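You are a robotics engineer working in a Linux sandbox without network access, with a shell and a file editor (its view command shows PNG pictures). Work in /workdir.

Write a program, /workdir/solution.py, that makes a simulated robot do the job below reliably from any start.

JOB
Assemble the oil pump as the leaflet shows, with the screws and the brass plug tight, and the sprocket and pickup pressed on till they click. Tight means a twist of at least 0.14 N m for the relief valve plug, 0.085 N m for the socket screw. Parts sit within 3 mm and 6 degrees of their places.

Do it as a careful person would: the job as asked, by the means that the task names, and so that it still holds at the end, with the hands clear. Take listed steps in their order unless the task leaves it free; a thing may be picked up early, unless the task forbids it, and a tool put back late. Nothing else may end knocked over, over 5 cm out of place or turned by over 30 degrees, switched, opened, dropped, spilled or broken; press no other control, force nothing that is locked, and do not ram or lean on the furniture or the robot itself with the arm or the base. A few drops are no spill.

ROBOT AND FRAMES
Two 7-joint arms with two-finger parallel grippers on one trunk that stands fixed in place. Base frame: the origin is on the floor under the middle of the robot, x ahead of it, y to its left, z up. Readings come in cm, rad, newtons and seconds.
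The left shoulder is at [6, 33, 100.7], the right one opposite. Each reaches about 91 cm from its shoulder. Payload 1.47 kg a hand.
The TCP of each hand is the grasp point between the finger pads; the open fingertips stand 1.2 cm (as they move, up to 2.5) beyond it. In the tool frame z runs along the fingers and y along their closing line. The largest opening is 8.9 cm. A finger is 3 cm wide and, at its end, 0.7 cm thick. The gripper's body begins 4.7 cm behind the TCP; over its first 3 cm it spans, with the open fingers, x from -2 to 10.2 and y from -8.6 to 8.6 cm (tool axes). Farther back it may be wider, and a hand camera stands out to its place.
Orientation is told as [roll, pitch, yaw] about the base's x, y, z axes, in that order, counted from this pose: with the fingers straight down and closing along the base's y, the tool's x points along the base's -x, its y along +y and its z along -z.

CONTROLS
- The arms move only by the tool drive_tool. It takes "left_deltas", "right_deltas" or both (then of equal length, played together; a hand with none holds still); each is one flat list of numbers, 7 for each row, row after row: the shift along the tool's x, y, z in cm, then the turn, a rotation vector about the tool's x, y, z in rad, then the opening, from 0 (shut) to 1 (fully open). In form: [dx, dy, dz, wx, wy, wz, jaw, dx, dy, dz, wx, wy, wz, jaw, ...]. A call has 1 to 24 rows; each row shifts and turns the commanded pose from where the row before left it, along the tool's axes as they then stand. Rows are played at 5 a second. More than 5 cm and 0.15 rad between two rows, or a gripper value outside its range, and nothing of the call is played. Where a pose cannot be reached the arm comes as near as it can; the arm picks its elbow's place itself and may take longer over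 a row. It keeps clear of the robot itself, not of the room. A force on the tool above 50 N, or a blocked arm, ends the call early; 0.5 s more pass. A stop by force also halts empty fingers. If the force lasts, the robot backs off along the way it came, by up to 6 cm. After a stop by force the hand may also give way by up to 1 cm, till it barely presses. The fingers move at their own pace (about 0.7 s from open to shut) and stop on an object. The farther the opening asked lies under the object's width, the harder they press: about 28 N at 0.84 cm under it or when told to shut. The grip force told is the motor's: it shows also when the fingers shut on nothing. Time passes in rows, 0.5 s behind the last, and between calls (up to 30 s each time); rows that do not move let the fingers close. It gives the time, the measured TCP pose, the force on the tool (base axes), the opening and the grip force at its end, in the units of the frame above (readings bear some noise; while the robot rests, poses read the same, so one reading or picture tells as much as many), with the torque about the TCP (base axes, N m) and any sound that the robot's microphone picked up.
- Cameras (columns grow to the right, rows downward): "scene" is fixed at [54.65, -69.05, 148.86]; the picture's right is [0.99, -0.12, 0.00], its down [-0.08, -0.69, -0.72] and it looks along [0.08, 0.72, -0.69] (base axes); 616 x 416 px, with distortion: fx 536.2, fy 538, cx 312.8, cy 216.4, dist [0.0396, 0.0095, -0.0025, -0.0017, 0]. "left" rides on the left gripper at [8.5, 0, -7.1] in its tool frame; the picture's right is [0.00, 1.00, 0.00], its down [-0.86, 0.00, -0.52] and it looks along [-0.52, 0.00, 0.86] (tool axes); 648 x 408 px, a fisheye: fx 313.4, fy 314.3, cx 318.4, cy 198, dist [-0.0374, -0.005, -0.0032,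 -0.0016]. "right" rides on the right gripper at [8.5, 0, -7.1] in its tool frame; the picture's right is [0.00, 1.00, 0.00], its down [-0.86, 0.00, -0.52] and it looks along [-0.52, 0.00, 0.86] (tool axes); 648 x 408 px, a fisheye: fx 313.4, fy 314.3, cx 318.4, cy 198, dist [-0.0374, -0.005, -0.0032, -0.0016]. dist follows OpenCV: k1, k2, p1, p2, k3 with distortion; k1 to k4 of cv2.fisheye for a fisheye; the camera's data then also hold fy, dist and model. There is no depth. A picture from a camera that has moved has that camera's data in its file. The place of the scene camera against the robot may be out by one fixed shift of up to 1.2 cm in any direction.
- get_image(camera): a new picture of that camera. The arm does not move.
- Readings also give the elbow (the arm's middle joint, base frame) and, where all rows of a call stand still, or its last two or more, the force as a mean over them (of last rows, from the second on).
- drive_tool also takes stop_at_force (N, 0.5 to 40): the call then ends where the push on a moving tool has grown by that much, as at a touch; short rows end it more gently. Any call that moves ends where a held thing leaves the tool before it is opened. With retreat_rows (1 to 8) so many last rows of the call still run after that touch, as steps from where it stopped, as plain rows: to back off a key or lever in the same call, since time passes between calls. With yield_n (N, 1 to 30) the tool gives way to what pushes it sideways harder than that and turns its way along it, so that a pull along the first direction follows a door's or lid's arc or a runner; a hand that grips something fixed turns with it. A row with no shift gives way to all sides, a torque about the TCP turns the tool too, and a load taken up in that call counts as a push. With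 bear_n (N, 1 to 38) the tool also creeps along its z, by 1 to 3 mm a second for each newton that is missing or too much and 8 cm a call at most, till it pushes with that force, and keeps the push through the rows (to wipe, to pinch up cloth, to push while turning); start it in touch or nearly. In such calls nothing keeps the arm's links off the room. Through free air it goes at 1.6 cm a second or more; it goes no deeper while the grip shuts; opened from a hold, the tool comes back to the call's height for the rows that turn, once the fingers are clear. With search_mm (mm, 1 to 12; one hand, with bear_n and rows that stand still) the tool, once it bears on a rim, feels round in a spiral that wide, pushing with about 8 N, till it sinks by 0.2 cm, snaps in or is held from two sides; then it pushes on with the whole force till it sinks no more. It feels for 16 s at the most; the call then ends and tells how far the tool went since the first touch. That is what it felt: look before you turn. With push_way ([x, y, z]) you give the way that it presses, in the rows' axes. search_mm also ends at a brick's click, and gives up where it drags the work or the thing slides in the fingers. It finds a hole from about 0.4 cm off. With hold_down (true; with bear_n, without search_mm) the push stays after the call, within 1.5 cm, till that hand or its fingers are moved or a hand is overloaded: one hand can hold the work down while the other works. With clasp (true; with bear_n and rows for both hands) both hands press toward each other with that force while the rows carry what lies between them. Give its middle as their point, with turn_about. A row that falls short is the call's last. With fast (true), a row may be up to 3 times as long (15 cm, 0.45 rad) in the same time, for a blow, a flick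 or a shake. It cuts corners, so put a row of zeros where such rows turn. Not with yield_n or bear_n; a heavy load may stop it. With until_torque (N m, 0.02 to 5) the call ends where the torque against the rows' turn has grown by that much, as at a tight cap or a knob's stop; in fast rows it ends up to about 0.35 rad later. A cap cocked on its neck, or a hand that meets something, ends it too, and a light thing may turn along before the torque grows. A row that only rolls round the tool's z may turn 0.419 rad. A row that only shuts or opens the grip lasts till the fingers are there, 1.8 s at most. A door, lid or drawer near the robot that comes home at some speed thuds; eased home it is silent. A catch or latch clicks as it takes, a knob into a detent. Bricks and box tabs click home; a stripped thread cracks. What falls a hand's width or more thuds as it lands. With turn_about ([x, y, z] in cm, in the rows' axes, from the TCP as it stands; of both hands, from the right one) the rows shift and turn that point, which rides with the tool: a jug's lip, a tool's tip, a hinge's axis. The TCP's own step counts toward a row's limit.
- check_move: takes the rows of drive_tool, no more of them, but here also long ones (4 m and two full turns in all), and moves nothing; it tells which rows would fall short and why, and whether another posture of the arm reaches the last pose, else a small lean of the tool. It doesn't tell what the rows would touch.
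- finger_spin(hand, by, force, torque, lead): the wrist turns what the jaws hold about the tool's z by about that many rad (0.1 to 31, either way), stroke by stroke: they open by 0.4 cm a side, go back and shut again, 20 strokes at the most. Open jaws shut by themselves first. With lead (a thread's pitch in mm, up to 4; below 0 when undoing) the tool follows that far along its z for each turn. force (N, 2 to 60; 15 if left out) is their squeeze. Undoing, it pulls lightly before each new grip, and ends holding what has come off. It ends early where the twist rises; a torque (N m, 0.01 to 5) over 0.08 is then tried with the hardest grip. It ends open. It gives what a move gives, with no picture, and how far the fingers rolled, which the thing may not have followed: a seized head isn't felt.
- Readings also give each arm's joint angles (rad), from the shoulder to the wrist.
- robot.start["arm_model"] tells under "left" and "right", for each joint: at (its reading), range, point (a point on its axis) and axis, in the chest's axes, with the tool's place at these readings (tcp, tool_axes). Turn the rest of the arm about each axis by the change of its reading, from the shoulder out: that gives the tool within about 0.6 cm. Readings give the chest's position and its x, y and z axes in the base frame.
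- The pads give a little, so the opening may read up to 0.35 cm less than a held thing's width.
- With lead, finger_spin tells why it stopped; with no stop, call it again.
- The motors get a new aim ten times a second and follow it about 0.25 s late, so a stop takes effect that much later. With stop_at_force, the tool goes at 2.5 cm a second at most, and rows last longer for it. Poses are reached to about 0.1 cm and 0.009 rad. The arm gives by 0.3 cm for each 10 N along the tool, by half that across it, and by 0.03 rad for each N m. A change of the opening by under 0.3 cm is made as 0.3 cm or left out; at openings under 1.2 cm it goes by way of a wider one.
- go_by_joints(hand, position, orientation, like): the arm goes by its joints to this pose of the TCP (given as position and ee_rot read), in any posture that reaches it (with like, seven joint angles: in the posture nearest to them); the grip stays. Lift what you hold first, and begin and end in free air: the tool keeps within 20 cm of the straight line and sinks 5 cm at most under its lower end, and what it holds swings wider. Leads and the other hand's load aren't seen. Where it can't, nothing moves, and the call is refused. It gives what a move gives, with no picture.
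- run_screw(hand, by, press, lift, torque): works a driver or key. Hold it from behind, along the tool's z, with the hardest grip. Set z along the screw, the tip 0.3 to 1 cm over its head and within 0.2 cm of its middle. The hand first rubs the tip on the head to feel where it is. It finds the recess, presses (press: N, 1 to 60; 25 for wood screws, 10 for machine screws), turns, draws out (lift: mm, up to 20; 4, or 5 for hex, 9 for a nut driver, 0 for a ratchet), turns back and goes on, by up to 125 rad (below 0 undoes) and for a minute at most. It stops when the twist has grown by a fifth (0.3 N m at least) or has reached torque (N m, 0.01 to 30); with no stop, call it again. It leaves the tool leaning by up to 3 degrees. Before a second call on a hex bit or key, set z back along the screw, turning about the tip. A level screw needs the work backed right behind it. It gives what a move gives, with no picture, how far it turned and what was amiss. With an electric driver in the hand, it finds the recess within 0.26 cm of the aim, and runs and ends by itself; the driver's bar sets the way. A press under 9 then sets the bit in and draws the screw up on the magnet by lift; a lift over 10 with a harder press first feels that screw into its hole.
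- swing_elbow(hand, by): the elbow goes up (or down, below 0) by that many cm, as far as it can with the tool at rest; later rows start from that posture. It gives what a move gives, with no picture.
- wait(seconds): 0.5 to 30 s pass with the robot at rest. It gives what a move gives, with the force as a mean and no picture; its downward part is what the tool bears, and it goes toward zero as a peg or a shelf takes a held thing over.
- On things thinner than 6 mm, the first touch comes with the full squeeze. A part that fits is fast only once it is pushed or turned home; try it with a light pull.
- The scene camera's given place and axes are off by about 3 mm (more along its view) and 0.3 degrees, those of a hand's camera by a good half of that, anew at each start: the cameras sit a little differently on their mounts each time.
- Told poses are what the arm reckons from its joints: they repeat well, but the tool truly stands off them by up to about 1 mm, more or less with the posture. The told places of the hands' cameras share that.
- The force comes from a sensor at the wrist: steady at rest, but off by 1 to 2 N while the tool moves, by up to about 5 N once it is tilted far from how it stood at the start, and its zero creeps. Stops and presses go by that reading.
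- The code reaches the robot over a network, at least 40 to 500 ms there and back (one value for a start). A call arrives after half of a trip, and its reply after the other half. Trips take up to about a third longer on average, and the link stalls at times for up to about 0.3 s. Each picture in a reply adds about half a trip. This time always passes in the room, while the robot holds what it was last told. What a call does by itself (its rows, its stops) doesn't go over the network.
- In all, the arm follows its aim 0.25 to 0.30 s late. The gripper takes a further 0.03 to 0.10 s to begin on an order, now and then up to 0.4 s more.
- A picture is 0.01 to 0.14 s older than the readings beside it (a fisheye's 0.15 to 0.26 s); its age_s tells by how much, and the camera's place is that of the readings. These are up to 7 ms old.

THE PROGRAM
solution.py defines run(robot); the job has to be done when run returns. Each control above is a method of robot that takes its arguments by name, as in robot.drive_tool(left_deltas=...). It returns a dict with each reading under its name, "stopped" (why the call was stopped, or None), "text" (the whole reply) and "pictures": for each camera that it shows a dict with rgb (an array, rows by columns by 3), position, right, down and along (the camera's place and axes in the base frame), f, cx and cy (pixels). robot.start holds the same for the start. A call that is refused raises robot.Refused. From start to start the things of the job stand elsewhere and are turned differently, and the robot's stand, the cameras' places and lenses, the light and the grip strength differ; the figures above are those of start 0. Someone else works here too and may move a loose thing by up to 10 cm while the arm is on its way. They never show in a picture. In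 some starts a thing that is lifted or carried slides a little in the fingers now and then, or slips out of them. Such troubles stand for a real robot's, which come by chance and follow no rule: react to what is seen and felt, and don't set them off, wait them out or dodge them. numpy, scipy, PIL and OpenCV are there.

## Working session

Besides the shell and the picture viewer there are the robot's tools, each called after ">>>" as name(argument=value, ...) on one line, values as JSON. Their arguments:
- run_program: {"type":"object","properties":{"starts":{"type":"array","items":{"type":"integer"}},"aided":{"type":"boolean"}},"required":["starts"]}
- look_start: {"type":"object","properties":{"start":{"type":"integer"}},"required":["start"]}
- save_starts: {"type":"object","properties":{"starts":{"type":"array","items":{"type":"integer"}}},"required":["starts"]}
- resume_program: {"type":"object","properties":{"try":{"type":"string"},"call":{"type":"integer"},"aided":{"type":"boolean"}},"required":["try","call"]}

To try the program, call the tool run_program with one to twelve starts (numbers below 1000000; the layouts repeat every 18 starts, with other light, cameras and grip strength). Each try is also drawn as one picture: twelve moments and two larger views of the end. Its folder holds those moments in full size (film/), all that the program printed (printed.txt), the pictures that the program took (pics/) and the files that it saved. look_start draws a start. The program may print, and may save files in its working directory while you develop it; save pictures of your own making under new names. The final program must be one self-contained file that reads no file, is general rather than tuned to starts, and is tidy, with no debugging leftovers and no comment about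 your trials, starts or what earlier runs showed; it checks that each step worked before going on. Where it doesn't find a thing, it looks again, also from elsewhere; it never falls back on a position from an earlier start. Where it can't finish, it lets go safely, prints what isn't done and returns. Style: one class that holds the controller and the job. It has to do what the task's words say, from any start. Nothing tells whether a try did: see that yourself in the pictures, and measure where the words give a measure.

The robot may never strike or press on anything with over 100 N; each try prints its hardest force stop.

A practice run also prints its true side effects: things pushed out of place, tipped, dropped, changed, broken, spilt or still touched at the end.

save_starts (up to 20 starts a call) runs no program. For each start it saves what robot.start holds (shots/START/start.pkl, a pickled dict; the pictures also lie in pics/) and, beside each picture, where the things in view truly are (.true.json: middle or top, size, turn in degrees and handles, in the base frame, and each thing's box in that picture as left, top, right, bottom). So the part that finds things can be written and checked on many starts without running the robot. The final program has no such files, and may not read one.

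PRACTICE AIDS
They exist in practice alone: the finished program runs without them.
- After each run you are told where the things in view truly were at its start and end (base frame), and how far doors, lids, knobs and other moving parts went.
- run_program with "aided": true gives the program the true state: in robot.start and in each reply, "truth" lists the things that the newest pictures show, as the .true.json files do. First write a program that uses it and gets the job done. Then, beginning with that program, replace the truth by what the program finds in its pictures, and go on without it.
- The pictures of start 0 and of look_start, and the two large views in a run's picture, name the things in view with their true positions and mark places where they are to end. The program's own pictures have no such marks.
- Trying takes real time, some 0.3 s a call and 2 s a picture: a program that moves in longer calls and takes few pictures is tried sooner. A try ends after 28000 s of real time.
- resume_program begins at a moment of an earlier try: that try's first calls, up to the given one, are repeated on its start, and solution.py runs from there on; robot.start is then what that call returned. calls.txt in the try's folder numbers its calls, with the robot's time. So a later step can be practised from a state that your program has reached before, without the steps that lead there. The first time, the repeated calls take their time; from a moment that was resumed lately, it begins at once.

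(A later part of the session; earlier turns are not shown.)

```bash
cd /workdir/dev && sed -n 1,520p p3_job.py
```

```text
# Room to move. A block is a box with round corners: (pose, half sides, rounding, bottom, top).

def solid(name, pose):
    return [(np.append(at(pose, middle), pose[3]), *rest) for middle, *rest in SHAPES[name]]


def beside(points, block):
    """How far each point is from the block as seen from above."""
    pose, half, rounding = block[:3]
    local = (points[..., :2] - pose[:2]) @ spin(pose[3])[:2, :2]
    return np.linalg.norm(np.maximum(abs(local) - half, 0), axis=-1) - rounding


def gaps(points, blocks):
    """How far each point is from the nearest block."""
    nearest = np.full(points.shape[:-1], 99.0)
    for block in blocks:
        height = points[..., 2] - block[0][2]
        nearest = np.minimum(nearest, np.maximum(beside(points, block), np.maximum(height - block[4], block[3] - height)))
    return nearest


def clearance(points, blocks):
    """How far each point stays from the blocks while it comes straight down to its place."""
    return gaps(points, [(*block[:3], -np.inf, block[4]) for block in blocks])


def underside(name):
    """Points round the lower edges of a thing, in its frame."""
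    points = []
    for middle, half, rounding, bottom, _ in SHAPES[name]:
        points.append(ring(middle, rounding, bottom, 12)[:, :3])
        if any(half):
            points.append(box(half[0] + rounding, half[1] + rounding, bottom)[:, :3])
    return np.vstack(points)


def footprint(name, pose):
    return pose[:3] + underside(name) @ spin(pose[3]).T


def hand_boxes(width):
    """The wrist, the gripper's body, the camera, and the fingers with their links, as corner pairs in the tool's frame."""
    gap, tip = width / 2, fingertip(width)
    boxes = [([-4.4, -4.4, -20.0], [4.4, 4.4, -7.7]), ([-2.0, -4.2 - gap, -7.7], [2.0, 4.2 + gap, -4.7]),
             ([2.0, -2.0, -12.0], [10.2, 2.0, -4.7])]
    for low, high in (([-1.5, gap, tip - 4.2], [1.5, gap + 0.7, tip]),
                      ([-1.3, gap + 0.5, -4.7], [1.3, gap + 1.5, tip - 1.25]),
                      ([-1.9, gap + 0.4, -4.7], [1.9, gap + 4.2, tip - 3.8])):
        boxes += [(low, high), (np.multiply(low, [1, -1, 1]), np.multiply(high, [1, -1, 1]))]
    return boxes


def hand_points(width):
    return np.vstack([np.stack(np.meshgrid(*[np.linspace(a, b, min(int(abs(b - a) / 0.8) + 2, 7)) for a, b in zip(*corners)]),
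                               -1).reshape(-1, 3) for corners in hand_boxes(width)])


def shoulder(hand):
    return np.array([6.0, 33.0 * SIDE[hand], 100.7])


def stretch(hand, tcp, tool):
    """The distance from shoulder to wrist that a pose of the tool takes."""
    arm = tcp - 24.7 * tool[:, 2] - shoulder(hand)
    along = arm @ tool[:, 2]
    return np.hypot(np.linalg.norm(arm - along[..., None] * tool[:, 2], axis=-1) - 7.6, along)


def outward(hand, point):
    """The yaw in the middle of the wrist's range, at which the camera is on the side away from the shoulder."""
    dx, dy = point[:2] - shoulder(hand)[:2]
    return np.arctan2(dy, dx) + SIDE[hand] * PI


def in_range(hand, point, yaw, period=2 * PI):
    """The yaw nearest to the middle of the wrist's range that differs from yaw by whole periods."""
    return outward(hand, point) + wrap(yaw - outward(hand, point), period)


def stance(hand, tcp, tool):
    """The yaw and lean that give these axes of the tool."""
    lean = tool[:2, 2] / np.sinc(np.arccos(np.clip(-tool[2, 2], -1, 1)) / PI)
    forward = -(attitude(0, -lean) @ attitude(0) @ tool)[:, 0]
    return in_range(hand, tcp, np.arctan2(forward[1], forward[0])), lean


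def aim(goal, yaw, lean=(0, 0), local=(0, 0, 0)):
    """A pose of the tool that has its point local at goal."""
    tool = attitude(yaw, lean)
    return SimpleNamespace(goal=goal, yaw=yaw, lean=np.array(lean, float), local=np.array(local, float), tool=tool,
                           tcp=goal - tool @ local)


def raised(target, height):
    return aim(target.goal + height * UP, target.yaw, target.lean, target.local)


def reaches(hand, target, rise=5.0, limit=MAX_STRETCH):
    """Whether the arm gets to an aim, and to the same aim raised by rise."""
    return (abs(target.yaw - outward(hand, target.tcp)) < 2.7
            and max(stretch(hand, target.tcp + np.outer([0, rise], UP), target.tool)) < limit)


def poise(hand, held, place, yaw):
    """The aim that has a held part upright, with its foot at place and turned to yaw."""
    return aim(place, *stance(hand, place, spin(yaw) @ held.axes.T), held.foot)


def holding(name, tcp, tool, origin, axes, point):
    """How a part sits in the hand once the pads have shut on this point of it."""
    return SimpleNamespace(name=name, foot=(origin - tcp) @ tool - [0, (point - tcp) @ tool[:, 1], 0], axes=tool.T @ axes)


def nearer_hand(point):
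    return "left" if point[1] > 0 else "right"


def other(hand):
    return "left" if hand == "right" else "right"


class PumpAssembly:
    """Drives both arms through the leaflet's steps. A step that goes wrong raises RuntimeError."""

    def __init__(self, robot):
        self.robot = robot
        self.state = robot.start
        self.opening = {hand: FULL_OPEN for hand in SIDE}
        self.mount = {hand: np.zeros(6) for hand in SIDE}
        self.bench = {hand: BENCH_GUESS for hand in SIDE}
        self.held = {hand: None for hand in SIDE}
        self.busy = None
        self.where = {}
        self.stock = {name: list(spots) for layout in RACKS.values() for name, spots in layout.items()}
        self.fitted = []
        self.work_place = None
        self.snaps = 0
        self.last_place = None
        self.last_hole = None
        self.doubts = []
        self.tippings = 0
        self.key_aside = np.zeros(2)
        self.random = np.random.default_rng(0)

    # ---------------------------------------------------------------- moving

    def call(self, control, **arguments):
        self.state = getattr(self.robot, control)(**arguments)
        self.snaps += any(sound in str(self.state.get("heard")) for sound in ("snap", "click"))
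        for hand, held in self.held.items():
            if held and (self.width(hand) < 0.2 or "left the tool" in str(self.state["stopped"])):
                self.held[hand], self.last_place = None, self.pose(hand)[0]
                raise RuntimeError(f"the {held.name} slipped out of the {hand} hand")

    def pose(self, hand):
        turn = Rotation.from_euler("xyz", self.state[hand + "_ee_rot"]).as_matrix()
        return np.array(self.state[hand + "_position"], float), turn @ attitude(0)

    def point(self, hand, local):
        tcp, tool = self.pose(hand)
        return tcp + tool @ local

    def wrist(self, hand):
        """The last joint's angle, counted clockwise as seen from above."""
        return -SIDE[hand] * self.state[hand + "_joint angles"][6]

    def stance(self, hand):
        """The tool's yaw and lean now; the wrist's angle tells which way round it is wound."""
        tcp, tool = self.pose(hand)
        (yaw, lean), rough = stance(hand, tcp, tool), outward(hand, tcp) - self.wrist(hand)
        return rough + wrap(yaw - rough), lean

    def width(self, hand):
        return self.state[hand + "_grip_width"]

    def force(self, hand):
        return np.array(self.state.get(hand + "_mean force", self.state[hand + "_contact_force"]))

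    def drive(self, hand, rows, **options):
        """Plays rows of shift and turn at the present opening; tells whether they all ran."""
        rows = np.c_[rows, np.full(len(rows), self.opening[hand] / FULL_OPEN)]
        for first in range(0, len(rows), 24):
            self.call("drive_tool", **{hand + "_deltas": rows[first:first + 24].ravel().tolist()}, **options)
            if self.state["stopped"]:
                return False
        return True

    def shift(self, hand, way, step=3.0, **options):
        count = int(np.linalg.norm(way) / step) + 1
        return self.drive(hand, np.tile(np.r_[self.pose(hand)[1].T @ way / count, 0, 0, 0], (count, 1)), **options)

    def follow(self, hand, route, step=4.0, **options):
        """Moves the TCP in straight lines through a list of aims."""
        tcp, tool = self.pose(hand)
        rows, angles = [], np.hstack(self.stance(hand))
        for target in route:
            turn = np.r_[target.yaw, target.lean] - angles
            count = int(max(np.linalg.norm(target.tcp - tcp) / step, np.linalg.norm(turn) / 0.13)) + 1
            for _ in range(count):
                angles = angles + turn / count
                following = attitude(angles[0], angles[1:])
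                rows.append(np.r_[tool.T @ (target.tcp - tcp) / count, Rotation.from_matrix(tool.T @ following).as_rotvec()])
                tool = following
            tcp = target.tcp
        return self.drive(hand, np.array(rows), **options)

    def travel(self, hand, target, ignore=(), hover=False):
        """Goes to an aim: up, across clear of everything, and down unless it is to hover. The other arm first makes way."""
        if self.busy == other(hand):
            self.rest(other(hand))
        self.busy = hand
        start, (yaw, lean) = self.pose(hand)[0], self.stance(hand)
        end, held = target.tcp, self.held[hand]
        body = hand_points(max(self.width(hand), self.opening[hand]))
        if held:
            body = np.vstack([body, held.foot + skin(held.name) @ held.axes.T])
        shares = np.linspace(0, 1, int(np.linalg.norm(end - start) + 8 * abs(target.yaw - yaw)) + 2)
        swept = np.vstack([(start + s * (end - start)) * [1, 1, 0]
                           + body @ attitude(yaw + s * (target.yaw - yaw), lean + s * (target.lean - lean)).T for s in shares])
        far = np.linalg.norm((end - start)[:2]) > 2.0
        level = self.bench[hand] + (3.3 if far else 0.5) - swept[:, 2].min()
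        for block in self.blocks(ignore):
            near = beside(swept, block) < 1.0
            if near.any():
                level = max(level, block[0][2] + block[4] + 0.7 - swept[near, 2].min())
        route = [aim(np.append(start[:2], level), yaw, lean)] if level > start[2] + 0.05 else []
        route.append(raised(target, max(level - end[2], 0)))
        low = (end[2] + (body @ target.tool[2]).min() < self.bench[hand] + 3.0
               or clearance(end + body @ target.tool.T, self.blocks(ignore)).min() < 0.2)
        down = [target] if level > end[2] + 0.05 and not hover else []
        if (not self.follow(hand, route if low else route + down, 2.5 if held else 4.0)
                or low and down and not self.follow(hand, down, 0.5, stop_at_force=8)):
            raise RuntimeError(f"the {hand} arm was stopped on its way: {self.state['stopped']}")
        if np.linalg.norm(self.pose(hand)[0] - (route + down)[-1].tcp) > 1.0:
            raise RuntimeError(f"the {hand} arm fell short of its aim")

    def settle(self, hand, goal, local, tolerance=0.06):
        """Takes out what the arm's dead band leaves between a point of the tool and its goal."""
        for _ in range(5):
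            miss = goal - self.point(hand, local)
            if np.linalg.norm(miss[:2]) < tolerance and abs(miss[2]) < 0.1:
                break
            self.shift(hand, miss * (0.7 if np.linalg.norm(miss) < 0.2 else 1.0), 0.6)

    def descend(self, hand, target):
        """Brings the open fingers down round a thing."""
        self.follow(hand, [raised(target, self.point(hand, target.local)[2] - target.goal[2])], 1.0)
        if not self.follow(hand, [target], 0.5, stop_at_force=10):
            raise RuntimeError(f"the {hand} hand met something on its way down")

    def set_opening(self, hand, opening):
        self.opening[hand] = opening
        self.drive(hand, np.zeros((1, 6)))
        self.call("wait", seconds=0.5)

    def rest(self, hand):
        busy, self.busy = self.busy, None
        self.travel(hand, aim(np.array([55.0 if self.held[hand] else 48.0, 30.0 * SIDE[hand], 96.0]), SIDE[hand] * PI))
        self.busy = None if busy == hand else busy

    def press(self, hand, local, limit, floor, wiggle=0.0):
        """Pushes a point of the tool down step by step, till it reaches the height floor, something snaps, or
        the force is at its limit. The arm's give is made up for, so that the push stays plumb. With wiggle,
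        the tool also turns to and fro by that angle under the load."""
        tcp, tool = self.pose(hand)
        inward, start = unit((shoulder(hand) - tcp) * [1, 1, 0]), tcp + tool @ local
        asked, snaps = np.zeros(6), self.snaps
        pause = np.outer([1, 1, -1, -1, -1, -1, 1, 1, 0, 0] if wiggle else [0, 0], np.r_[0, 0, 0, wiggle / 2 * UP @ tool])
        for _ in range(24):
            force = self.force(hand)
            if self.snaps > snaps or force[2] > limit - 0.5 or self.point(hand, local)[2] < floor:
                break
            down, touching = np.clip(0.07 * (limit - force[2]), 0.08, 0.2 + 0.01 * force[2]), force[2] > 1
            way = touching * (0.36 * down * inward + 0.025 * force * [1, 1, 0]) - down * UP
            row = np.r_[way @ tool, 0.6 * touching * Rotation.from_matrix(self.pose(hand)[1].T @ tool).as_rotvec()]
            asked += row
            if not self.drive(hand, np.vstack([row, pause if touching else pause[-2:]]), turn_about=list(local)):
                return
        back = np.r_[(self.point(hand, local) - start) @ tool, 0, 0, 0] - asked
        self.drive(hand, np.tile(back / 4, (4, 1)), turn_about=list(local))

    def roll(self, hand, angles, local, **options):
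        """Rolls the tool clockwise, as seen from above, about a line through one of its points."""
        return self.drive(hand, np.outer(angles, [0, 0, 0, 0, 0, 1]), turn_about=list(local), **options)

    def twist(self, hand, local, torque):
        """Turns on in small steps till the wrist feels this torque, or the torque grows no more; tells whether
        it came near to it."""
        self.roll(hand, [-0.04, 0, 0], local)
        zero, felt = max(self.state[hand + "_wrist_torque"][2], 0), [0.0] * 4
        while felt[-1] < torque and not felt[-1] <= felt[-4] > 0.8 * torque and len(felt) < 22 and self.wrist(hand) < WRIST_RANGE:
            self.roll(hand, [0.045, 0, 0], local)
            felt.append(self.state[hand + "_wrist_torque"][2] - zero)
        self.roll(hand, [-0.08], local)
        return max(felt) > 0.8 * torque

    # ---------------------------------------------------------------- looking

    def solids(self, name, pose):
        """The blocks of a thing with all that stands in or on it."""
        parts = [(part, spot, HOLE_FLOOR[name]) for part in RACKS.get(name, []) for spot in self.stock[part]]
        parts += self.fitted if name == "housing" else []
        return solid(name, pose) + [block for part, spot, z in parts for block in solid(part, np.append(at(pose, spot, z), pose[3]))]

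    def blocks(self, ignore=()):
        """Everything that stands on the bench now."""
        return [block for name, pose in self.where.items() if name not in ignore for block in self.solids(name, pose)]

    def vacant(self, rack):
        """The place and radius of each empty hole of a rack."""
        return [(spot, SHAPES[part][0][2] + 0.04) for part, spots in RACKS[rack].items() for spot in spots
                if spot not in self.stock[part]]

    def has(self, name, hole=None):
        return sum(part == name and hole in (None, spot) for part, spot, _ in self.fitted)

    def look(self, hand):
        self.call("wait", seconds=0.5)
        picture = self.robot.get_image(camera=hand)["pictures"][hand]
        image = cv2.GaussianBlur(picture["rgb"].astype(np.float32), (0, 0), 0.6)
        image *= 110 / np.median(image[60:300, 120:520].mean(2))
        tcp, tool = self.pose(hand)
        view = SimpleNamespace(
            hand=hand, image=image, origin=np.array(picture["position"], float), tcp=tcp, tool=tool, width=self.width(hand),
            axes=np.stack([picture["right"], picture["down"], picture["along"]], 1), dist=np.array(picture["dist"]),
            focal=np.array([picture["f"], picture["fy"]]), centre=np.array([picture["cx"], picture["cy"]]))
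        return remounted(view, self.mount[hand])

    def unhidden(self, view, edges, pose, blocks):
        """The part of an outline that neither the blocks nor the hand's load hide."""
        if self.held[view.hand]:
            origin, axes = self.held_frame(view.hand)
            blocks = blocks + solid(self.held[view.hand].name, np.append(origin, np.arctan2(axes[1, 0], axes[0, 0])))
        points = placed(edges, pose)[:, None, :3]
        rays = points + unit(view.origin - points) * np.arange(0.3, 12, 0.25)[:, None]
        return edges[gaps(rays, blocks).min(1) > 0]

    def outline(self, name):
        """The edges that a thing has as it is now."""
        if name in RACKS:
            return np.vstack([OUTLINES[name]] + [holes([spot], radius, tallness(name), 10) for spot, radius in self.vacant(name)])
        return cover(DECK) if name == "housing" and self.has("cover") else OUTLINES[name]

    def match(self, view, name, centre, span, yaws, extra=()):
        """The poses that a thing may have in a view, best first, with the share of its outline that meets edges."""
        edges, near, others, matches = self.outline(name), np.max(span) < 2, self.blocks([name]), []
        sought = edges[edges[:, 2] > 0]
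        if near and name in RACKS:
            sought = np.vstack([self.unhidden(view, edges, centre, others + self.solids(name, centre)), sought[:1]])
        for pose, score in search(view, np.vstack([sought, *extra]), self.bench[view.hand], centre, span, yaws,
                                  *((0.1, 1) if near else (0.14, 4))):
            if near or gaps(pose[:3] + 0.2 * UP, others) > 1.0:
                for flip in (0, PI) if name in ("cover", "housing") and np.ptp(yaws) > 6 else (0,):
                    guess = pose + [0, 0, 0, flip]
                    seen = self.unhidden(view, edges, guess, others + self.solids(name, guess))
                    if len(seen) > len(sought) / 4:
                        found, share = fit(view, seen, guess, [1, 1, 0 if name in WHEELS else 0.2, 0.2])
                        matches.append(SimpleNamespace(name=name, pose=found, share=share, merit=share + score / 2))
        return sorted(matches, key=lambda match: -match.merit)

    def locate(self, view, name):
        """Measures a thing anew, where it was or farther off; tells whether the view shows it."""
        known, any_yaw = self.where[name], all_yaws(name, OUTLINES[name])
        matches = self.match(view, name, known, 1.0, any_yaw if name in WHEELS else known[3] + np.linspace(-0.12, 0.12, 9))
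        if not any(match.share > 0.6 for match in matches):
            matches += self.match(view, name, known, 11.0, any_yaw if name in LOOSE else known[3] + np.linspace(-1.4, 1.4, 71))
        matches = [match for match in matches if match.share > (0.55 if name in WHEELS else 0.42)]
        if matches:
            self.where[name] = max(matches, key=lambda match: match.merit).pose
        return bool(matches)

    def glance(self, hand, name, turn=0.0):
        """Measures a thing from well above it; tells whether that worked."""
        yaw = outward(hand, self.where[name]) + turn
        for back in (5, 9, 13):
            view = aim(at(self.where[name], (0, 0), 19.0) + back * np.append(heading(yaw), 0), yaw, -0.55 * heading(yaw))
            if reaches(hand, view):
                self.travel(hand, view)
                return self.locate(self.look(hand), name)
        return False

    def spot(self, hand, name, anew=False):
        """Measures a thing from where the hand is, else (or anew) from higher up and from the sides, else over the
        whole bench."""
        if (anew or not self.locate(self.look(hand), name)) and not any(self.glance(hand, name, turn) for turn in (0, 1.0, -1.0)):
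            del self.where[name]
            self.survey([name])

    def approach(self, hand, name, target, fitting=False):
        """Goes to target(), an aim that depends on where a thing is, and measures the thing from there.
        For fitting, a housing that has strayed from the work place is brought back first."""
        for _ in range(5):
            self.travel(hand, target())
            self.spot(hand, name)
            if fitting and self.strayed(2.5, 0.3):
                self.bring_housing(other(hand) if self.held[hand] else hand)
            elif np.linalg.norm(target().goal - self.point(hand, target().local)) < 1.0:
                return
        raise RuntimeError(f"the {hand} hand does not get to the {name}")

    def survey(self, names=tuple(OUTLINES)):
        """Looks down on the bench strip by strip and keeps the best match for each of these things."""
        matches, missing = [], list(names)
        for x, strips in ((64.0, (19.0, -23.0, -2.0)), (67.0, (24.0, 9.0, -10.0, -26.0)), (56.0, (17.0, -20.0, -1.0))):
            if not missing:
                return
            for y in strips:
                hand = nearer_hand([x, y])
                self.travel(hand, aim(np.array([x, y, 93.3]), SIDE[hand] * PI, (0.61, 0)))
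                view = self.look(hand)
                for name in missing:
                    extra = [CONTENTS[name]] if name in CONTENTS and not self.fitted else []
                    matches += self.match(view, name, [x + 7, y], (20, 16), all_yaws(name, OUTLINES[name]), extra)
            for match in sorted(matches, key=lambda match: (match.name in SYMMETRY, -match.merit)):
                sure = match.merit > (0.83 if match.name in SYMMETRY else 1.05)
                if sure and match.name in missing and gaps(match.pose[:3] + 0.2 * UP, self.blocks()) > 1.0:
                    self.where[match.name] = match.pose
                    missing.remove(match.name)
        if missing:
            raise RuntimeError("not to be seen: " + ", ".join(missing))

    def calibrate(self, hand):
        """Finds how the hand's camera really sits, from three views of the housing."""
        self.opening[hand] = FULL_OPEN
        for _ in range(3):
            centre, views, poses = at(self.where["housing"], (0.5, 0), 10.0), [], []
            for turn, lean in ((-1.45, 0), (0, 0.55), (1.45, 0)):
                yaw = outward(hand, centre) + SIDE[hand] * turn
                self.travel(hand, aim(centre, yaw, -lean * heading(yaw)))
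                views.append(self.look(hand))
                self.locate(views[-1], "housing")
                poses.append(self.where["housing"])
            values, share = align(lambda x: [(remounted(v, x[4:]), placed(OUTLINES["housing"], x[:4])) for v in views],
                                  np.r_[poses[-1], np.zeros(6)], [1, 1, 1, 0.3] + [0.3] * 3 + [0.005] * 3, (8, 5, 3, 2, 1.5))
            if share > 0.55 and np.ptp(poses, axis=0)[:2].max() < 1.0:
                self.where["housing"], self.bench[hand] = values[:4], values[2]
                self.mount[hand] += values[4:]
                return
        raise RuntimeError(f"the views of the {hand} camera do not agree")

    # ---------------------------------------------------------------- gripping

    def grip(self, hand, name, origin, axes, point, width=None):
        """Shuts the fingers on a point of a part, and notes how the part sits in the hand."""
        held, opening = holding(name, *self.pose(hand), origin, axes, point), self.opening[hand]
        self.set_opening(hand, 0)
        if self.width(hand) < 0.25 or width and not width - 0.35 < self.width(hand) < width + 0.45:
            self.set_opening(hand, opening)
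            raise RuntimeError(f"the {hand} hand did not get hold of the {name}")
        self.held[hand] = held

    def let_go(self, hand, opening, rise=3.5):
        self.held[hand] = None
        self.set_opening(hand, opening)
        self.shift(hand, rise * UP, 1.0)

    def held_frame(self, hand):
        tcp, tool = self.pose(hand)
        return tcp + tool @ self.held[hand].foot, tool @ self.held[hand].axes

    def inspect(self, hand, edges, slack, starts=(np.zeros(6),)):
        """Measures by eye how the held part sits in the hand."""
        held, view = self.held[hand], self.look(hand)
        change, share = max((fit(view, edges, start, slack, self.held_frame(hand)) for start in starts), key=lambda result: result[1])
        if share > 0.4:
            held.foot, held.axes = frame(change, (held.foot, held.axes))

    def bare_wood(self, hand, yaw):
        """An aim that has the held part upright just above a free spot of the bench, far from its edge if that can be."""
        blocks, body = self.blocks(), hand_points(self.width(hand))

        def merit(target):
            return (min(gaps(target.goal - UP, blocks), 3.6) + min(self.room(raised(target, -1.5), body, blocks), 0)
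                    + 3 * reaches(hand, target) - 0.02 * np.linalg.norm(target.goal - at(self.work_place, (0, 6))))

        return max((poise(hand, self.held[hand], at(self.work_place, spot, 1.8), yaw)
                    for spot in product(range(-8, 13, 2), (7.5, 9.5, -7.5))), key=merit)

    def gauge(self, hand, yaw):
        """Measures how far down the held part reaches, by a touch on the bench. The key's tip is also measured by eye,
        and where the key has swung aside in its usual grip, it is set straight with its tip on the bench."""
        held, swung = self.held[hand], None
        self.travel(hand, self.bare_wood(hand, yaw))
        for _ in range(4):
            if self.shift(hand, -2.8 * UP, 0.12, stop_at_force=3):
                raise RuntimeError(f"the {held.name} does not touch the bench")
            held.foot = held.foot - self.height(hand, held.foot) * UP @ self.pose(hand)[1]
            if swung is not None:
                self.shift(hand, -0.4 * UP, 0.2)
                self.shift(hand, self.pose(hand)[1] @ swung, 0.1)
            self.shift(hand, 2.2 * UP, 1.0)
            if held.name != "key":
                return
            view = self.look(hand)
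            tip = shaft_end(view, self.point(hand, held.foot))
            held.foot = held.foot if tip is None else (tip - view.tcp) @ view.tool
            swung = np.array([-0.7, 0, 0]) if tip is None else (held.foot - KEY_SEAT) * [0.8, 0.8, 0]
            if held.axes[2, 2] > -0.99 or np.linalg.norm(swung) < 0.5:
                return

    def take_racked(self, hand, name, turn, across=0.0):
        """Draws the next such part out of its rack, with the hand turned by turn against the rack."""
        if not self.stock[name]:
            raise RuntimeError(f"there is no {name} in the {RACK_OF[name]}")
        rack, (_, height, width), spot = RACK_OF[name], GRIPS[name], self.stock[name][0]
        local = [across, 0, fingertip(width)]

        def target(z):
            pose = self.where[rack]
            return aim(at(pose, spot, HOLE_FLOOR[rack] + z), in_range(hand, pose, pose[3] + turn), local=local)

        self.opening[hand] = 5.5
        self.approach(hand, rack, lambda: target(tallness(name) + 2.0))
        if name != "key":
            self.set_opening(hand, width + 0.9)
        self.stock[name].pop(0)
        self.last_place = target(0).goal
```

```bash
cd /workdir/dev && sed -n 520,950p p3_job.py
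```

```text
        self.last_place = target(0).goal
        self.descend(hand, target(height))
        self.settle(hand, target(height).goal, local, 0.08)
        self.grip(hand, name, target(0).goal, spin(self.where[rack][3] if name == "key" else target(0).yaw), target(height).goal, width)
        self.shift(hand, 0.5 * UP, 0.25)
        self.shift(hand, (tallness(rack) + 0.5) * UP, 0.6)

    def plan_grip(self, hand, name):
        """The aim for gripping a loose part: in reach, upright if it can be, and with most room, also for the look
        at it from above."""
        (axis, height, width), pose = GRIPS[name], self.where[name]
        goal, others, plans = at(pose, axis, height), self.blocks([name]), []
        narrow, wide = hand_points(width + 1.2), hand_points(6.5)
        if name == "cover":
            others.append(solid(name, pose)[2])
        for turn in np.arange(10) * TOOTH_PITCH if name == "idler gear" else np.arange(24) * PI / 12:
            yaw = in_range(hand, goal, pose[3] + turn)
            aside = abs(yaw - outward(hand, goal))
            for tilt in np.radians([0, 15, 25, 32, 38]):
                plan = aim(goal + UP * 0.7 * np.sin(tilt), yaw, -tilt * heading(yaw), [-0.8 * (tilt > 0), 0, fingertip(width)])
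                if aside < (1.1 if tilt else 2.6) and max(stretch(hand, plan.tcp + [[0, 0, 0], [0, 0, 7]], plan.tool)) < MAX_STRETCH:
                    plan.ready = tilt == 0 and (name != "cover" or abs(turn - PI) < 0.01)
                    plan.room = clearance(plan.tcp + np.vstack([narrow @ plan.tool.T, wide @ plan.tool.T + 3.5 * UP]), others).min()
                    plans.append((min(plan.room, 0.7) + 0.3 * plan.ready - 0.5 * tilt - 0.05 * abs(aside - (0 if tilt else 1.7)), plan))
        if not plans:
            raise RuntimeError(f"the {name} is out of reach")
        return max(plans, key=lambda plan: plan[0])[1]

    def take_loose(self, name):
        """Grips a part that lies on the bench; gives the hand, and whether the grip will do for fitting it."""
        hand, width = nearer_hand(self.where[name]), GRIPS[name][2]
        hand = other(hand) if self.held[hand] else hand
        self.opening[hand] = 6.5
        self.approach(hand, name, lambda: raised(self.plan_grip(hand, name), 3.5))
        plan = self.plan_grip(hand, name)
        self.opening[hand] = width + 1.2
        self.travel(hand, raised(plan, 2.5), [name])
        self.settle(hand, plan.goal + 2.5 * UP, plan.local)
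        pose = self.where.pop(name)
        self.last_place = pose[:3]
        self.descend(hand, plan)
        self.grip(hand, name, pose[:3], spin(plan.yaw + wrap(pose[3] - plan.yaw, SYMMETRY.get(name, 2 * PI))), plan.goal, width)
        return hand, plan.ready

    def free_spot(self, hand):
        """The nearest free pose for the held part at which the hand reaches it upright, with as little turning as may be."""
        held, others, (origin, axes) = self.held[hand], self.blocks(), self.held_frame(hand)
        (axis, _, width), now = GRIPS[held.name], np.arctan2(axes[1, 0], axes[0, 0])
        spots = np.stack(np.meshgrid(np.arange(self.work_place[0] - 2.5, 80, 0.5), np.arange(-22, 30, 0.5), [self.bench[hand]]), -1)
        body = hand_points(width + 1.2)
        for yaw in sorted(now + np.arange(-6, 6) * PI / 6,
                          key=lambda yaw: abs(yaw - now) + 9 * (held.name == "cover" and abs(wrap(yaw + PI / 2)) > 0.8)):
            pose = np.array([0, 0, 0, yaw])
            near = spots[stretch(hand, spots + at(pose, axis, 10.0), attitude(0)) < MAX_STRETCH - 1.0]
            room = gaps(near[:, None] + footprint(held.name, pose), others + self.work_room(held.name)).min(1)
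            elbow_room = clearance(near + at(pose, axis, 7.5), others)
            cost = np.linalg.norm(near - origin, axis=1) - 10 * np.minimum(room, 2.2) - 3 * np.minimum(elbow_room, 6.0)
            for spot in near[np.argsort(cost)[:600]]:
                target = poise(hand, held, spot, yaw)
                if reaches(hand, target) and self.room(target, body, others) > 0.1 and self.room(raised(target, 0.6), body, others) > 0.6:
                    return np.append(spot, yaw)
        raise RuntimeError(f"there is no room to put the {held.name} down")

    def set_aside(self, hand):
        """Puts the held loose part down flat, out of the way and in easy reach."""
        name, pose = self.held[hand].name, self.free_spot(hand)
        self.travel(hand, poise(hand, self.held[hand], pose[:3] + 0.7 * UP, pose[3]))
        self.shift(hand, -1.0 * UP, 0.1, stop_at_force=4)
        self.where[name] = pose
        self.let_go(hand, self.width(hand) + 1.2)
        self.spot(hand, name)

    def fetch(self, name):
        """Lifts a loose part, after setting it down nearer if it is out of easy reach; gives the hand."""
        for _ in range(3):
            hand, ready = self.take_loose(name)
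            if ready:
                self.shift(hand, 3.0 * UP, 0.6)
                self.inspect(hand, OUTLINES[name], [0.3, 0.2, 0.2, 0.1, 0.02, 0.05] if name == "cover" else [0.2, 0.03, 0.03, 0.1, 0, 0])
                return hand
            self.set_aside(hand)
        raise RuntimeError(f"there is no room to grip the {name}")

    # ---------------------------------------------------------------- the housing

    def strayed(self, distance, angle):
        off = self.where["housing"] - self.work_place
        return np.hypot(*off[:2]) > distance or abs(wrap(off[3])) > angle

    def work_room(self, name):
        """The room that a loose part has to leave to the housing and to the hands that move or steady it."""
        start, goal = self.where["housing"], self.work_place
        lane = [np.r_[start[:3] + s * (goal - start)[:3], start[3]] for s in np.linspace(0, 1, 12)] + [goal]
        room = [block for pose in lane for block in solid("housing", pose)]
        room += [(pose, (1.6, 5.3), 0, 0, DECK) for pose in (lane[0], lane[-2], goal)]
        if name != "idler gear" and not self.has("plug"):
            room.append((np.append(at(goal, (-5.0, 0)), goal[3]), (3.0, 7.0), 0.5, 0, DECK))
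        return room

    def clear_lane(self):
        """Takes the loose parts out of the housing's way to the work place."""
        for _ in range(5):
            blocking = [name for name in LOOSE if name in self.where
                        and gaps(footprint(name, self.where[name]), self.work_room(name)).min() < 0.5]
            if not blocking:
                return
            self.set_aside(self.take_loose(blocking[0])[0])

    def body_grip(self, hand):
        pose = self.where["housing"]
        return aim(at(pose, (0, 0), 1.7), in_range(hand, pose, pose[3], PI), local=[0, 0, fingertip(6.8)])

    def drag_housing(self, hand):
        """Slides the housing nearer by its tower, with the hand leant outwards."""
        def target(z):
            pose = self.where["housing"]
            yaw = outward(hand, at(pose, TOWER_AXIS))
            yaw += 0.6 * wrap(pose[3] - PI / 2 - yaw, PI)
            return aim(at(pose, TOWER_AXIS, z), yaw, -0.35 * heading(yaw), [-0.6, 0, fingertip(2.6)])

        self.opening[hand] = 6.5
        self.approach(hand, "housing", lambda: target(TOWER_TOP + 2.5))
        self.set_opening(hand, 3.8)
        grip = target(DECK + 0.65)
        self.descend(hand, grip)
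        self.set_opening(hand, 0)
        way = (at(self.work_place, TOWER_AXIS) - grip.goal) * [1, 1, 0]
        self.shift(hand, way, 0.7, stop_at_force=30)
        self.where["housing"] = self.where["housing"] + np.append((self.point(hand, grip.local) - grip.goal)[:2], [0, 0])
        self.let_go(hand, 4.5, 4.0)

    def bring_housing(self, hand):
        """Sets the housing between the racks, where both hands reach it upright."""
        for _ in range(4):
            self.clear_lane()
            if stretch(hand, self.body_grip(hand).tcp + 6 * UP, attitude(0)) > MAX_STRETCH:
                self.drag_housing(hand)
            self.opening[hand] = FULL_OPEN
            self.approach(hand, "housing", lambda: raised(self.body_grip(hand), 5.3))
            if not self.strayed(1.0, 0.1):
                return
            grip, pose = self.body_grip(hand), self.where["housing"]
            if stretch(hand, grip.tcp, grip.tool) > MAX_STRETCH:
                continue
            self.descend(hand, grip)
            self.set_opening(hand, 0)
            self.shift(hand, 0.4 * UP)
            self.follow(hand, [aim(at(self.work_place, (0, 0), 2.1), grip.yaw + wrap(self.work_place[3] - pose[3]), local=grip.local)], 1.0)
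            self.shift(hand, -0.6 * UP, 0.1, stop_at_force=6)
            self.where["housing"] = self.work_place
            self.let_go(hand, FULL_OPEN, 5.3)
        raise RuntimeError("the housing does not get to the work place")

    def hold_housing(self):
        """Grips the housing's end from the side with the left hand, low enough for the right to work above."""
        def target(back=0.0, z=1.9):
            pose = self.where["housing"]
            return aim(at(pose, (-3.3 - back, 0), z), in_range("left", pose, pose[3] + PI), 0.96 * heading(pose[3]), [0, 0, fingertip(6.8)])

        self.opening["left"] = FULL_OPEN
        self.approach("left", "housing", lambda: target(1.5, 6.4), fitting=True)
        if not self.follow("left", [target()], 0.5, stop_at_force=10):
            raise RuntimeError("the left hand met something on its way to the housing")
        self.set_opening("left", 0)
        self.busy = None

    def tip_housing(self):
        """Sheds whatever has fallen onto the housing, by tipping its plain end down; an empty pocket is poured out.
        The housing is then set down clear of the place where that fell."""
        def grip(z):
            pose = self.where["housing"]
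            return aim(at(pose, (-1.0, 0), z), in_range(hand, pose, pose[3] + PI), -0.4 * heading(pose[3]), [0, 0, fingertip(6.8)])

        def lowest(tilt):
            turn = min(tilt, 0.45)
            target = aim(low.goal + [8 * turn, 0, 0], low.yaw + turn, (tilt - 0.4) * heading(pose[3] + turn), low.local)
            return next(above for above in map(partial(raised, target), np.arange(0.8, 25, 0.4)) if self.room(above, load, blocks) > 0.7)

        hand, self.opening["left"] = "left", FULL_OPEN
        self.approach(hand, "housing", lambda: grip(8.5), fitting=True)
        low, pose, blocks = grip(1.7), self.where["housing"], self.blocks(["housing"])
        load = np.vstack([hand_points(6.8), ring((0, 0), 5.5, -30, 12)[:, :3], (footprint("housing", pose) - low.tcp) @ low.tool])
        tipping = [lowest(tilt) for tilt in np.linspace(0, 1.2 if self.has("idler gear") else 2.15, 12)]
        aside = np.array([self.work_place[0] - 5.5 - pose[0], 0, 0])
        self.descend(hand, low)
        self.set_opening(hand, 0)
        self.follow(hand, tipping, 1.0, stop_at_force=25)
        self.roll(hand, [0.1, 0.1, -0.1, -0.1, -0.1, -0.1, 0.1, 0.1] * 3, low.local)
        self.follow(hand, [raised(target, 1.5) for target in tipping[::-1]], 1.0)
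        self.shift(hand, aside, 1.0)
        self.shift(hand, -3.0 * UP, 0.15, stop_at_force=8)
        self.where["housing"], self.last_place = pose + np.append(aside, 0), tipping[-1].goal
        self.let_go(hand, FULL_OPEN, 7.0)
        self.spot(hand, "housing", anew=True)

    # ---------------------------------------------------------------- parts that got away

    def strays(self):
        """The parts that are not in a rack, at a known place on the bench, in a hand or in the pump."""
        return [name for name in GRIPS if (len(RACKS[RACK_OF[name]][name]) - len(self.stock[name]) if name in RACK_OF
                                           else name not in self.where) > self.has(name)]

    def hole_blocks(self):
        return [(np.append(at(self.where[rack], spot), 0), (0, 0), radius, HOLE_FLOOR[rack], tallness(rack))
                for rack in RACKS for spot, radius in self.vacant(rack)]

    def relief(self, centre):
        """A function that gives the height of whatever is known to lie below points near centre."""
        grid = level_grid(centre, 15, 0.1, np.mean(list(self.bench.values())))
        heights = grid[..., 2].copy()
        for block in self.blocks():
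            heights = np.where(beside(grid, block) < 0.01, np.maximum(heights, block[0][2] + block[4]), heights)
        for block in self.hole_blocks():
            heights[beside(grid, block) < 0.15] = block[0][2] + block[3]

        def ground(points):
            cells = np.clip(np.rint((points - grid[0, 0])[..., :2] / 0.1).astype(int), 0, len(grid) - 1)
            return heights[cells[..., 0], cells[..., 1]]
        return ground

    def look_round(self, name, place, distance, span):
        """Looks at a place from three sides, and gives the best fit of a part within span of it. Fits at places
        that have led to nothing before count for less."""
        def rank(part):
            return part.merit * (0.6 if any(np.linalg.norm(part.middle - doubt) < 1.0 for doubt in self.doubts) else 1.0)

        hand, masks = nearer_hand(place), []
        known = self.hole_blocks() + [block for thing, pose in self.where.items() for block in self.solids(thing, pose)[thing in RACKS:]]
        self.opening[hand] = FULL_OPEN
        for turn in (-2.0, 0, 2.0):
            yaw = outward(hand, place)
            views = [aim(place, yaw + turn, -lean * heading(yaw), [-3.0, 0, distance]) for lean in (0, 0.2, 0.4, 0.6)]
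            self.travel(hand, next((view for view in views if reaches(hand, view)), views[-1]), hover=True)
            masks.append(strangers(self.look(hand), name, known))
        starts = seeds(masks, name, place, span, int(span / 3) + 1)
        if name in RACK_OF and np.linalg.norm((self.home_place(name) - place)[:2]) < span:
            starts.append(self.home_place(name))
        return max((silhouette_fit(masks, name, start, self.relief(start)) for start in starts), key=rank,
                   default=SimpleNamespace(merit=0))

    def find_stray(self, name):
        """Looks for a part round the place where it was last, then over the whole bench, and each time from close by
        at what may be it. Gives None if it is not to be seen."""
        for x, y in [self.last_place[:2]] + sorted(product((57, 71), (-21, 0, 20)), key=lambda xy: np.linalg.norm(xy - self.last_place[:2])):
            part = self.look_round(name, np.array([x, y, BENCH_GUESS + 1]), 17, 16)
            if part.merit > 0.35:
                place = part.middle
                part = self.look_round(name, place, 9, 3.0)
                self.doubts.append(place)
                if part.merit > (0.35 if self.at_home(part) else 0.48):
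                    self.last_place = part.middle
                    return part
        return None

    def room(self, target, points, blocks):
        """How much room these points of the tool have, at an aim, from the blocks and from the bench."""
        points = target.tcp + points @ target.tool.T
        points = points[points[:, 2] < BENCH_GUESS + 12.5]
        return min(clearance(points, blocks).min(initial=9), points[:, 2].min(initial=99) - np.mean(list(self.bench.values())))

    def home(self, name):
        """The hole of its rack that a part goes back to."""
        return RACKS[RACK_OF[name]][name][-len(self.stock[name]) - 1]

    def home_place(self, name):
        rack = RACK_OF[name]
        return at(self.where[rack], self.home(name), HOLE_FLOOR[rack] + tallness(name) / 2)

    def at_home(self, part):
        """Whether a part that got away stands in its hole of the rack."""
        return (part.merit > 0 and part.name in RACK_OF and abs(part.axes[2, 2]) > 0.94
                and np.linalg.norm((part.middle - self.home_place(part.name))[:2]) < 0.3 + 0.05 * tallness(part.name))

    def restock(self, name):
        self.stock[name].insert(0, self.home(name))

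    def way_home(self, hand, held, opening):
        """The turn and depth with which a part that is held like this goes best into its rack, if there are any."""
        rack, body, blocks, ways = RACK_OF[held.name], hand_points(opening), self.blocks(), []
        pose, deepest = self.where[rack], tallness(rack) - HOLE_FLOOR[rack] - 0.05
        for turn in np.add.outer([0, PI], [0, 0.2, -0.2, 0.45, -0.45]).ravel() if held.name == "key" else np.arange(24) * PI / 12:
            target = poise(hand, held, at(pose, self.home(held.name), tallness(rack)), pose[3] + turn)
            if reaches(hand, target, 0, FULL_STRETCH):
                depth = min(deepest, max((depth for depth in (0.2, 0.35, 0.55, 0.75, 1.5, 2.5, deepest)
                                          if self.room(raised(target, -depth), body, blocks) > 0.05), default=-9))
                aside = self.room(raised(target, 0.8), body, blocks)
                if depth > 0:
                    askew = abs(wrap(turn, PI)) + abs(wrap(turn)) / 3 if held.name == "key" else 0
                    ways.append((min(depth, 1.5) + min(aside, 0.7) - 0.1 * askew - 0.02 * abs(target.yaw - outward(hand, pose)),
                                 turn, depth))
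        return max(ways)[1:] if ways else None

    def plan_pick(self, hand, part):
        """The best aim for gripping a fallen part. A grip with which it can be stood up comes first; failing that,
        one that gets it out into the open, and turned over if it is upside down."""
        name, blocks, own, plans = part.name, self.blocks(), solid(part.name, np.zeros(4)), []
        axis, height, width = GRIPS[name]
        ends, ups = [(part.origin, part.axes)], np.array([attitude(0, (-pitch, 0))[2] for pitch in PITCHES])
        if name in REVERSIBLE:
            ends.append((part.origin + tallness(name) * part.axes[:, 2], part.axes * [1, -1, -1]))

        def fits(plan, rise):
            return (self.room(raised(plan, rise), plan.body, blocks) > 0.03
                    and gaps((plan.body + rise * plan.tool[2] - plan.held.foot) @ plan.held.axes, own).min() > 0.1)

        def open_from_above(plans):
            return (plan for plan in plans if all(fits(plan, rise) for rise in np.arange(0.6, 4, 0.6)))

        for (origin, axes), turn in product(ends, np.arange(24) * PI / 12):
            yaw = in_range(hand, origin, np.arctan2(axes[1, 2], axes[0, 2]) + turn)
            closing, goal = attitude(yaw)[:, 1], part.middle
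            askew, span = closing @ axes[:, 2], 2 * abs((skin(name) @ axes.T + origin - goal) @ closing).max()
            square = abs(askew) < 0.1 and axes[2, 2] > -0.5
            if name == "key":
                sides = abs(closing @ axes[:, :2])
                square, height, width = square and sides.max() > 0.9, 9.25, (1.6, 7.1)[sides.argmax()]
            if square:
                goal, span = origin + axes @ np.append(axis, height + 0.35), width
                axes = Rotation.from_rotvec(askew * np.cross(closing, axes[:, 2])).as_matrix() @ axes
                origin = goal - axes @ np.append(axis, height + 0.35)
            if span + 0.9 > FULL_OPEN:
                continue
            body = hand_points(span + 0.9)
            for pitch, across, depth in product(PITCHES, (0, 0.7, -0.7, 1.05, -1.05, 1.25, -1.25), (0.3, 0.45, 0.7)):
                plan = aim(goal, yaw, -pitch * heading(yaw), [across, 0, fingertip(span) - depth])
                plan.held, plan.opening = holding(name, plan.tcp, plan.tool, origin, axes, goal), span + 0.9
                plan.body, plan.frame, plan.proper = body, (origin, axes), square and plan.held.axes[2, 2] < -0.28
                plan.merit = (0.6 * min(1.5 - abs(across), depth, 0.6) - 0.15 * abs(pitch) - 0.6 * abs(askew * (1 - askew ** 2))
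                              + min((ups @ plan.held.axes[:, 2]).max(), 0.9 if name in LOOSE else 0.1)
                              - 0.02 * abs(across) - 0.1 * span + self.random.normal(0, 0.01))
                if reaches(hand, plan) and fits(plan, 0):
                    plan.merit += min(self.room(raised(plan, 0.4), body, blocks), 0.4)
                    plans.append(plan)
        proper = sorted((plan for plan in plans if plan.proper), key=lambda plan: 0.3 * plan.held.axes[2, 2] - plan.merit)
        for plan in islice(open_from_above(proper), 40):
            if name not in RACK_OF or self.way_home(hand, plan.held, plan.opening):
                return plan
        for plan in plans:
            plan.proper = False
        return next(open_from_above(sorted(plans, key=lambda plan: -plan.merit)), None)

    def pick(self, hand, part, plan):
        """Grips a fallen part as planned and lifts it."""
        above = part.middle[2] + np.ptp(skin(part.name) @ part.axes[2]) / 2 + 1.8 - plan.goal[2]
        self.opening[hand] = plan.opening
        self.travel(hand, raised(plan, above))
        self.follow(hand, [raised(plan, 0.6)], 0.4, stop_at_force=8)
        if self.point(hand, plan.local)[2] > plan.goal[2] + 0.9:
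            raise RuntimeError(f"the {hand} hand met something on its way to the {part.name}")
        self.settle(hand, plan.goal + 0.6 * UP, plan.local)
        self.shift(hand, (plan.goal - self.point(hand, plan.local)) * UP, 0.12, stop_at_force=4)
        self.grip(hand, part.name, *plan.frame, plan.goal)
        self.shift(hand, unit(UP + plan.frame[1][:, 2] * (plan.frame[1][2, 2] > 0.4)), 0.25)
        self.shift(hand, (3.5 if part.name == "key" else 1.0) * UP, 0.6)

    def lay_down(self, hand, opening):
        """Puts the held part down in the free strip along the bench's front edge: a loose part flat, a racked one
        on its side with its foot pointing away from the robot."""
        held, body, blocks, options = self.held[hand], hand_points(opening), self.blocks(), []
        load, side = held.foot + skin(held.name) @ held.axes.T, 1 if RACK_OF.get(held.name, "pin rack") == "pin rack" else -1
        middle = (load.min(0) + load.max(0)) / 2
        for y, turn, pitch in product((8, 13, 0), np.arange(-10, 11) * PI / 12, PITCHES):
            place = np.array([BENCH_EDGE + 3.5 + tallness(held.name) / 2, side * y, self.bench[hand]])
            yaw = outward(hand, place) + turn
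            target = aim(place, yaw, -pitch * heading(yaw), middle)
            target = raised(target, 0.1 - ((np.vstack([load, body]) - middle) @ target.tool[2]).min())
            axis, points = target.tool @ held.axes[:, 2], target.tcp + load @ target.tool.T
            if reaches(hand, target) and self.room(target, body, blocks) > 0.05:
                upright = abs(axis[2]) if held.name in REVERSIBLE else axis[2]
                wish = 4 * upright if held.name in LOOSE else -2 * abs(upright - 0.1) - 0.5 * axis[0]
                space = min(gaps(points, blocks).min(), points[:, 0].min() - BENCH_EDGE, 2.5)
                options.append((wish + space - 0.3 * abs(pitch) - 0.01 * abs(y - 8) - 0.01 * abs(turn), target))
        if not options:
            raise RuntimeError(f"there is no room to put the {held.name} down")
        target = max(options, key=lambda option: option[0])[1]
        self.travel(hand, raised(target, 1.2))
        self.shift(hand, -1.3 * UP, 0.12, stop_at_force=3)
        self.last_place = target.goal
        self.let_go(hand, self.width(hand) + 0.9, 5.0)

    def put_back(self, hand):
        """Stands the held part in its rack or flat on the bench, or else lays it down to be gripped in a better way."""
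        name, opening = self.held[hand].name, self.width(hand) + 0.8
        if name in LOOSE:
            return self.set_aside(hand)
        rack, way = RACK_OF[name], self.way_home(hand, self.held[hand], opening)
        if not way:
            return self.lay_down(hand, opening)
        if name == "key":
            self.gauge(hand, self.where[rack][3] + way[0])
        self.last_place = self.home_place(name)
        self.insert(hand, self.home(name), tallness(rack), way[1], way[0], min(way[1] - 0.25, 0.6 * way[1], 1.2), rack)
        self.let_go(hand, opening, tallness(name) / 3 + 2.5)
        if way[1] > 0.5:
            self.restock(name)

    def on_housing(self, place, margin):
        return beside(place, solid("housing", self.where["housing"])[0]) < margin

    def recover_unseen(self, name):
        """A part that is not to be seen may have dropped into the hole that it was over, and the step that needs it
        will feel for it there. Or it is on or behind the housing, or back in its rack."""
        hole, self.last_hole = self.last_hole, None
        if hole and name not in ("idler gear", "key") and np.linalg.norm((self.last_place - at(self.where["housing"], hole))[:2]) < 1.5:
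            self.fitted.append((name, hole, TOPS[name] - tallness(name)))
        elif (self.on_housing(self.last_place, 3.0) or self.tippings) and self.tippings < 2:
            self.tippings += 1
            self.tip_housing()
        elif self.strayed(2.5, 0.3):
            self.bring_housing("right")
        elif name in RACK_OF:
            self.restock(name)
        else:
            self.survey([name])

    def recover(self, name):
        """Finds a part that got away, and handles it till it stands in its rack or lies flat on the bench."""
        part = self.find_stray(name)
        if not part:
            return self.recover_unseen(name)
        if self.at_home(part):
            return self.restock(name)
        upright = abs(part.axes[2, 2]) if name in REVERSIBLE else part.axes[2, 2]
        if name in LOOSE and upright > 0.995 and (skin(name) @ part.axes[2]).min() + part.origin[2] < BENCH_GUESS + 0.5:
            self.where[name] = np.r_[part.origin[:2], BENCH_GUESS, np.arctan2(part.axes[1, 0], part.axes[0, 0])]
            return self.spot(nearer_hand(part.origin), name)
        first = nearer_hand(self.home_place(name) if name in RACK_OF else part.origin)
        for hand in (first, other(first)):
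            plan = self.plan_pick(hand, part)
            if plan:
                self.pick(hand, part, plan)
```

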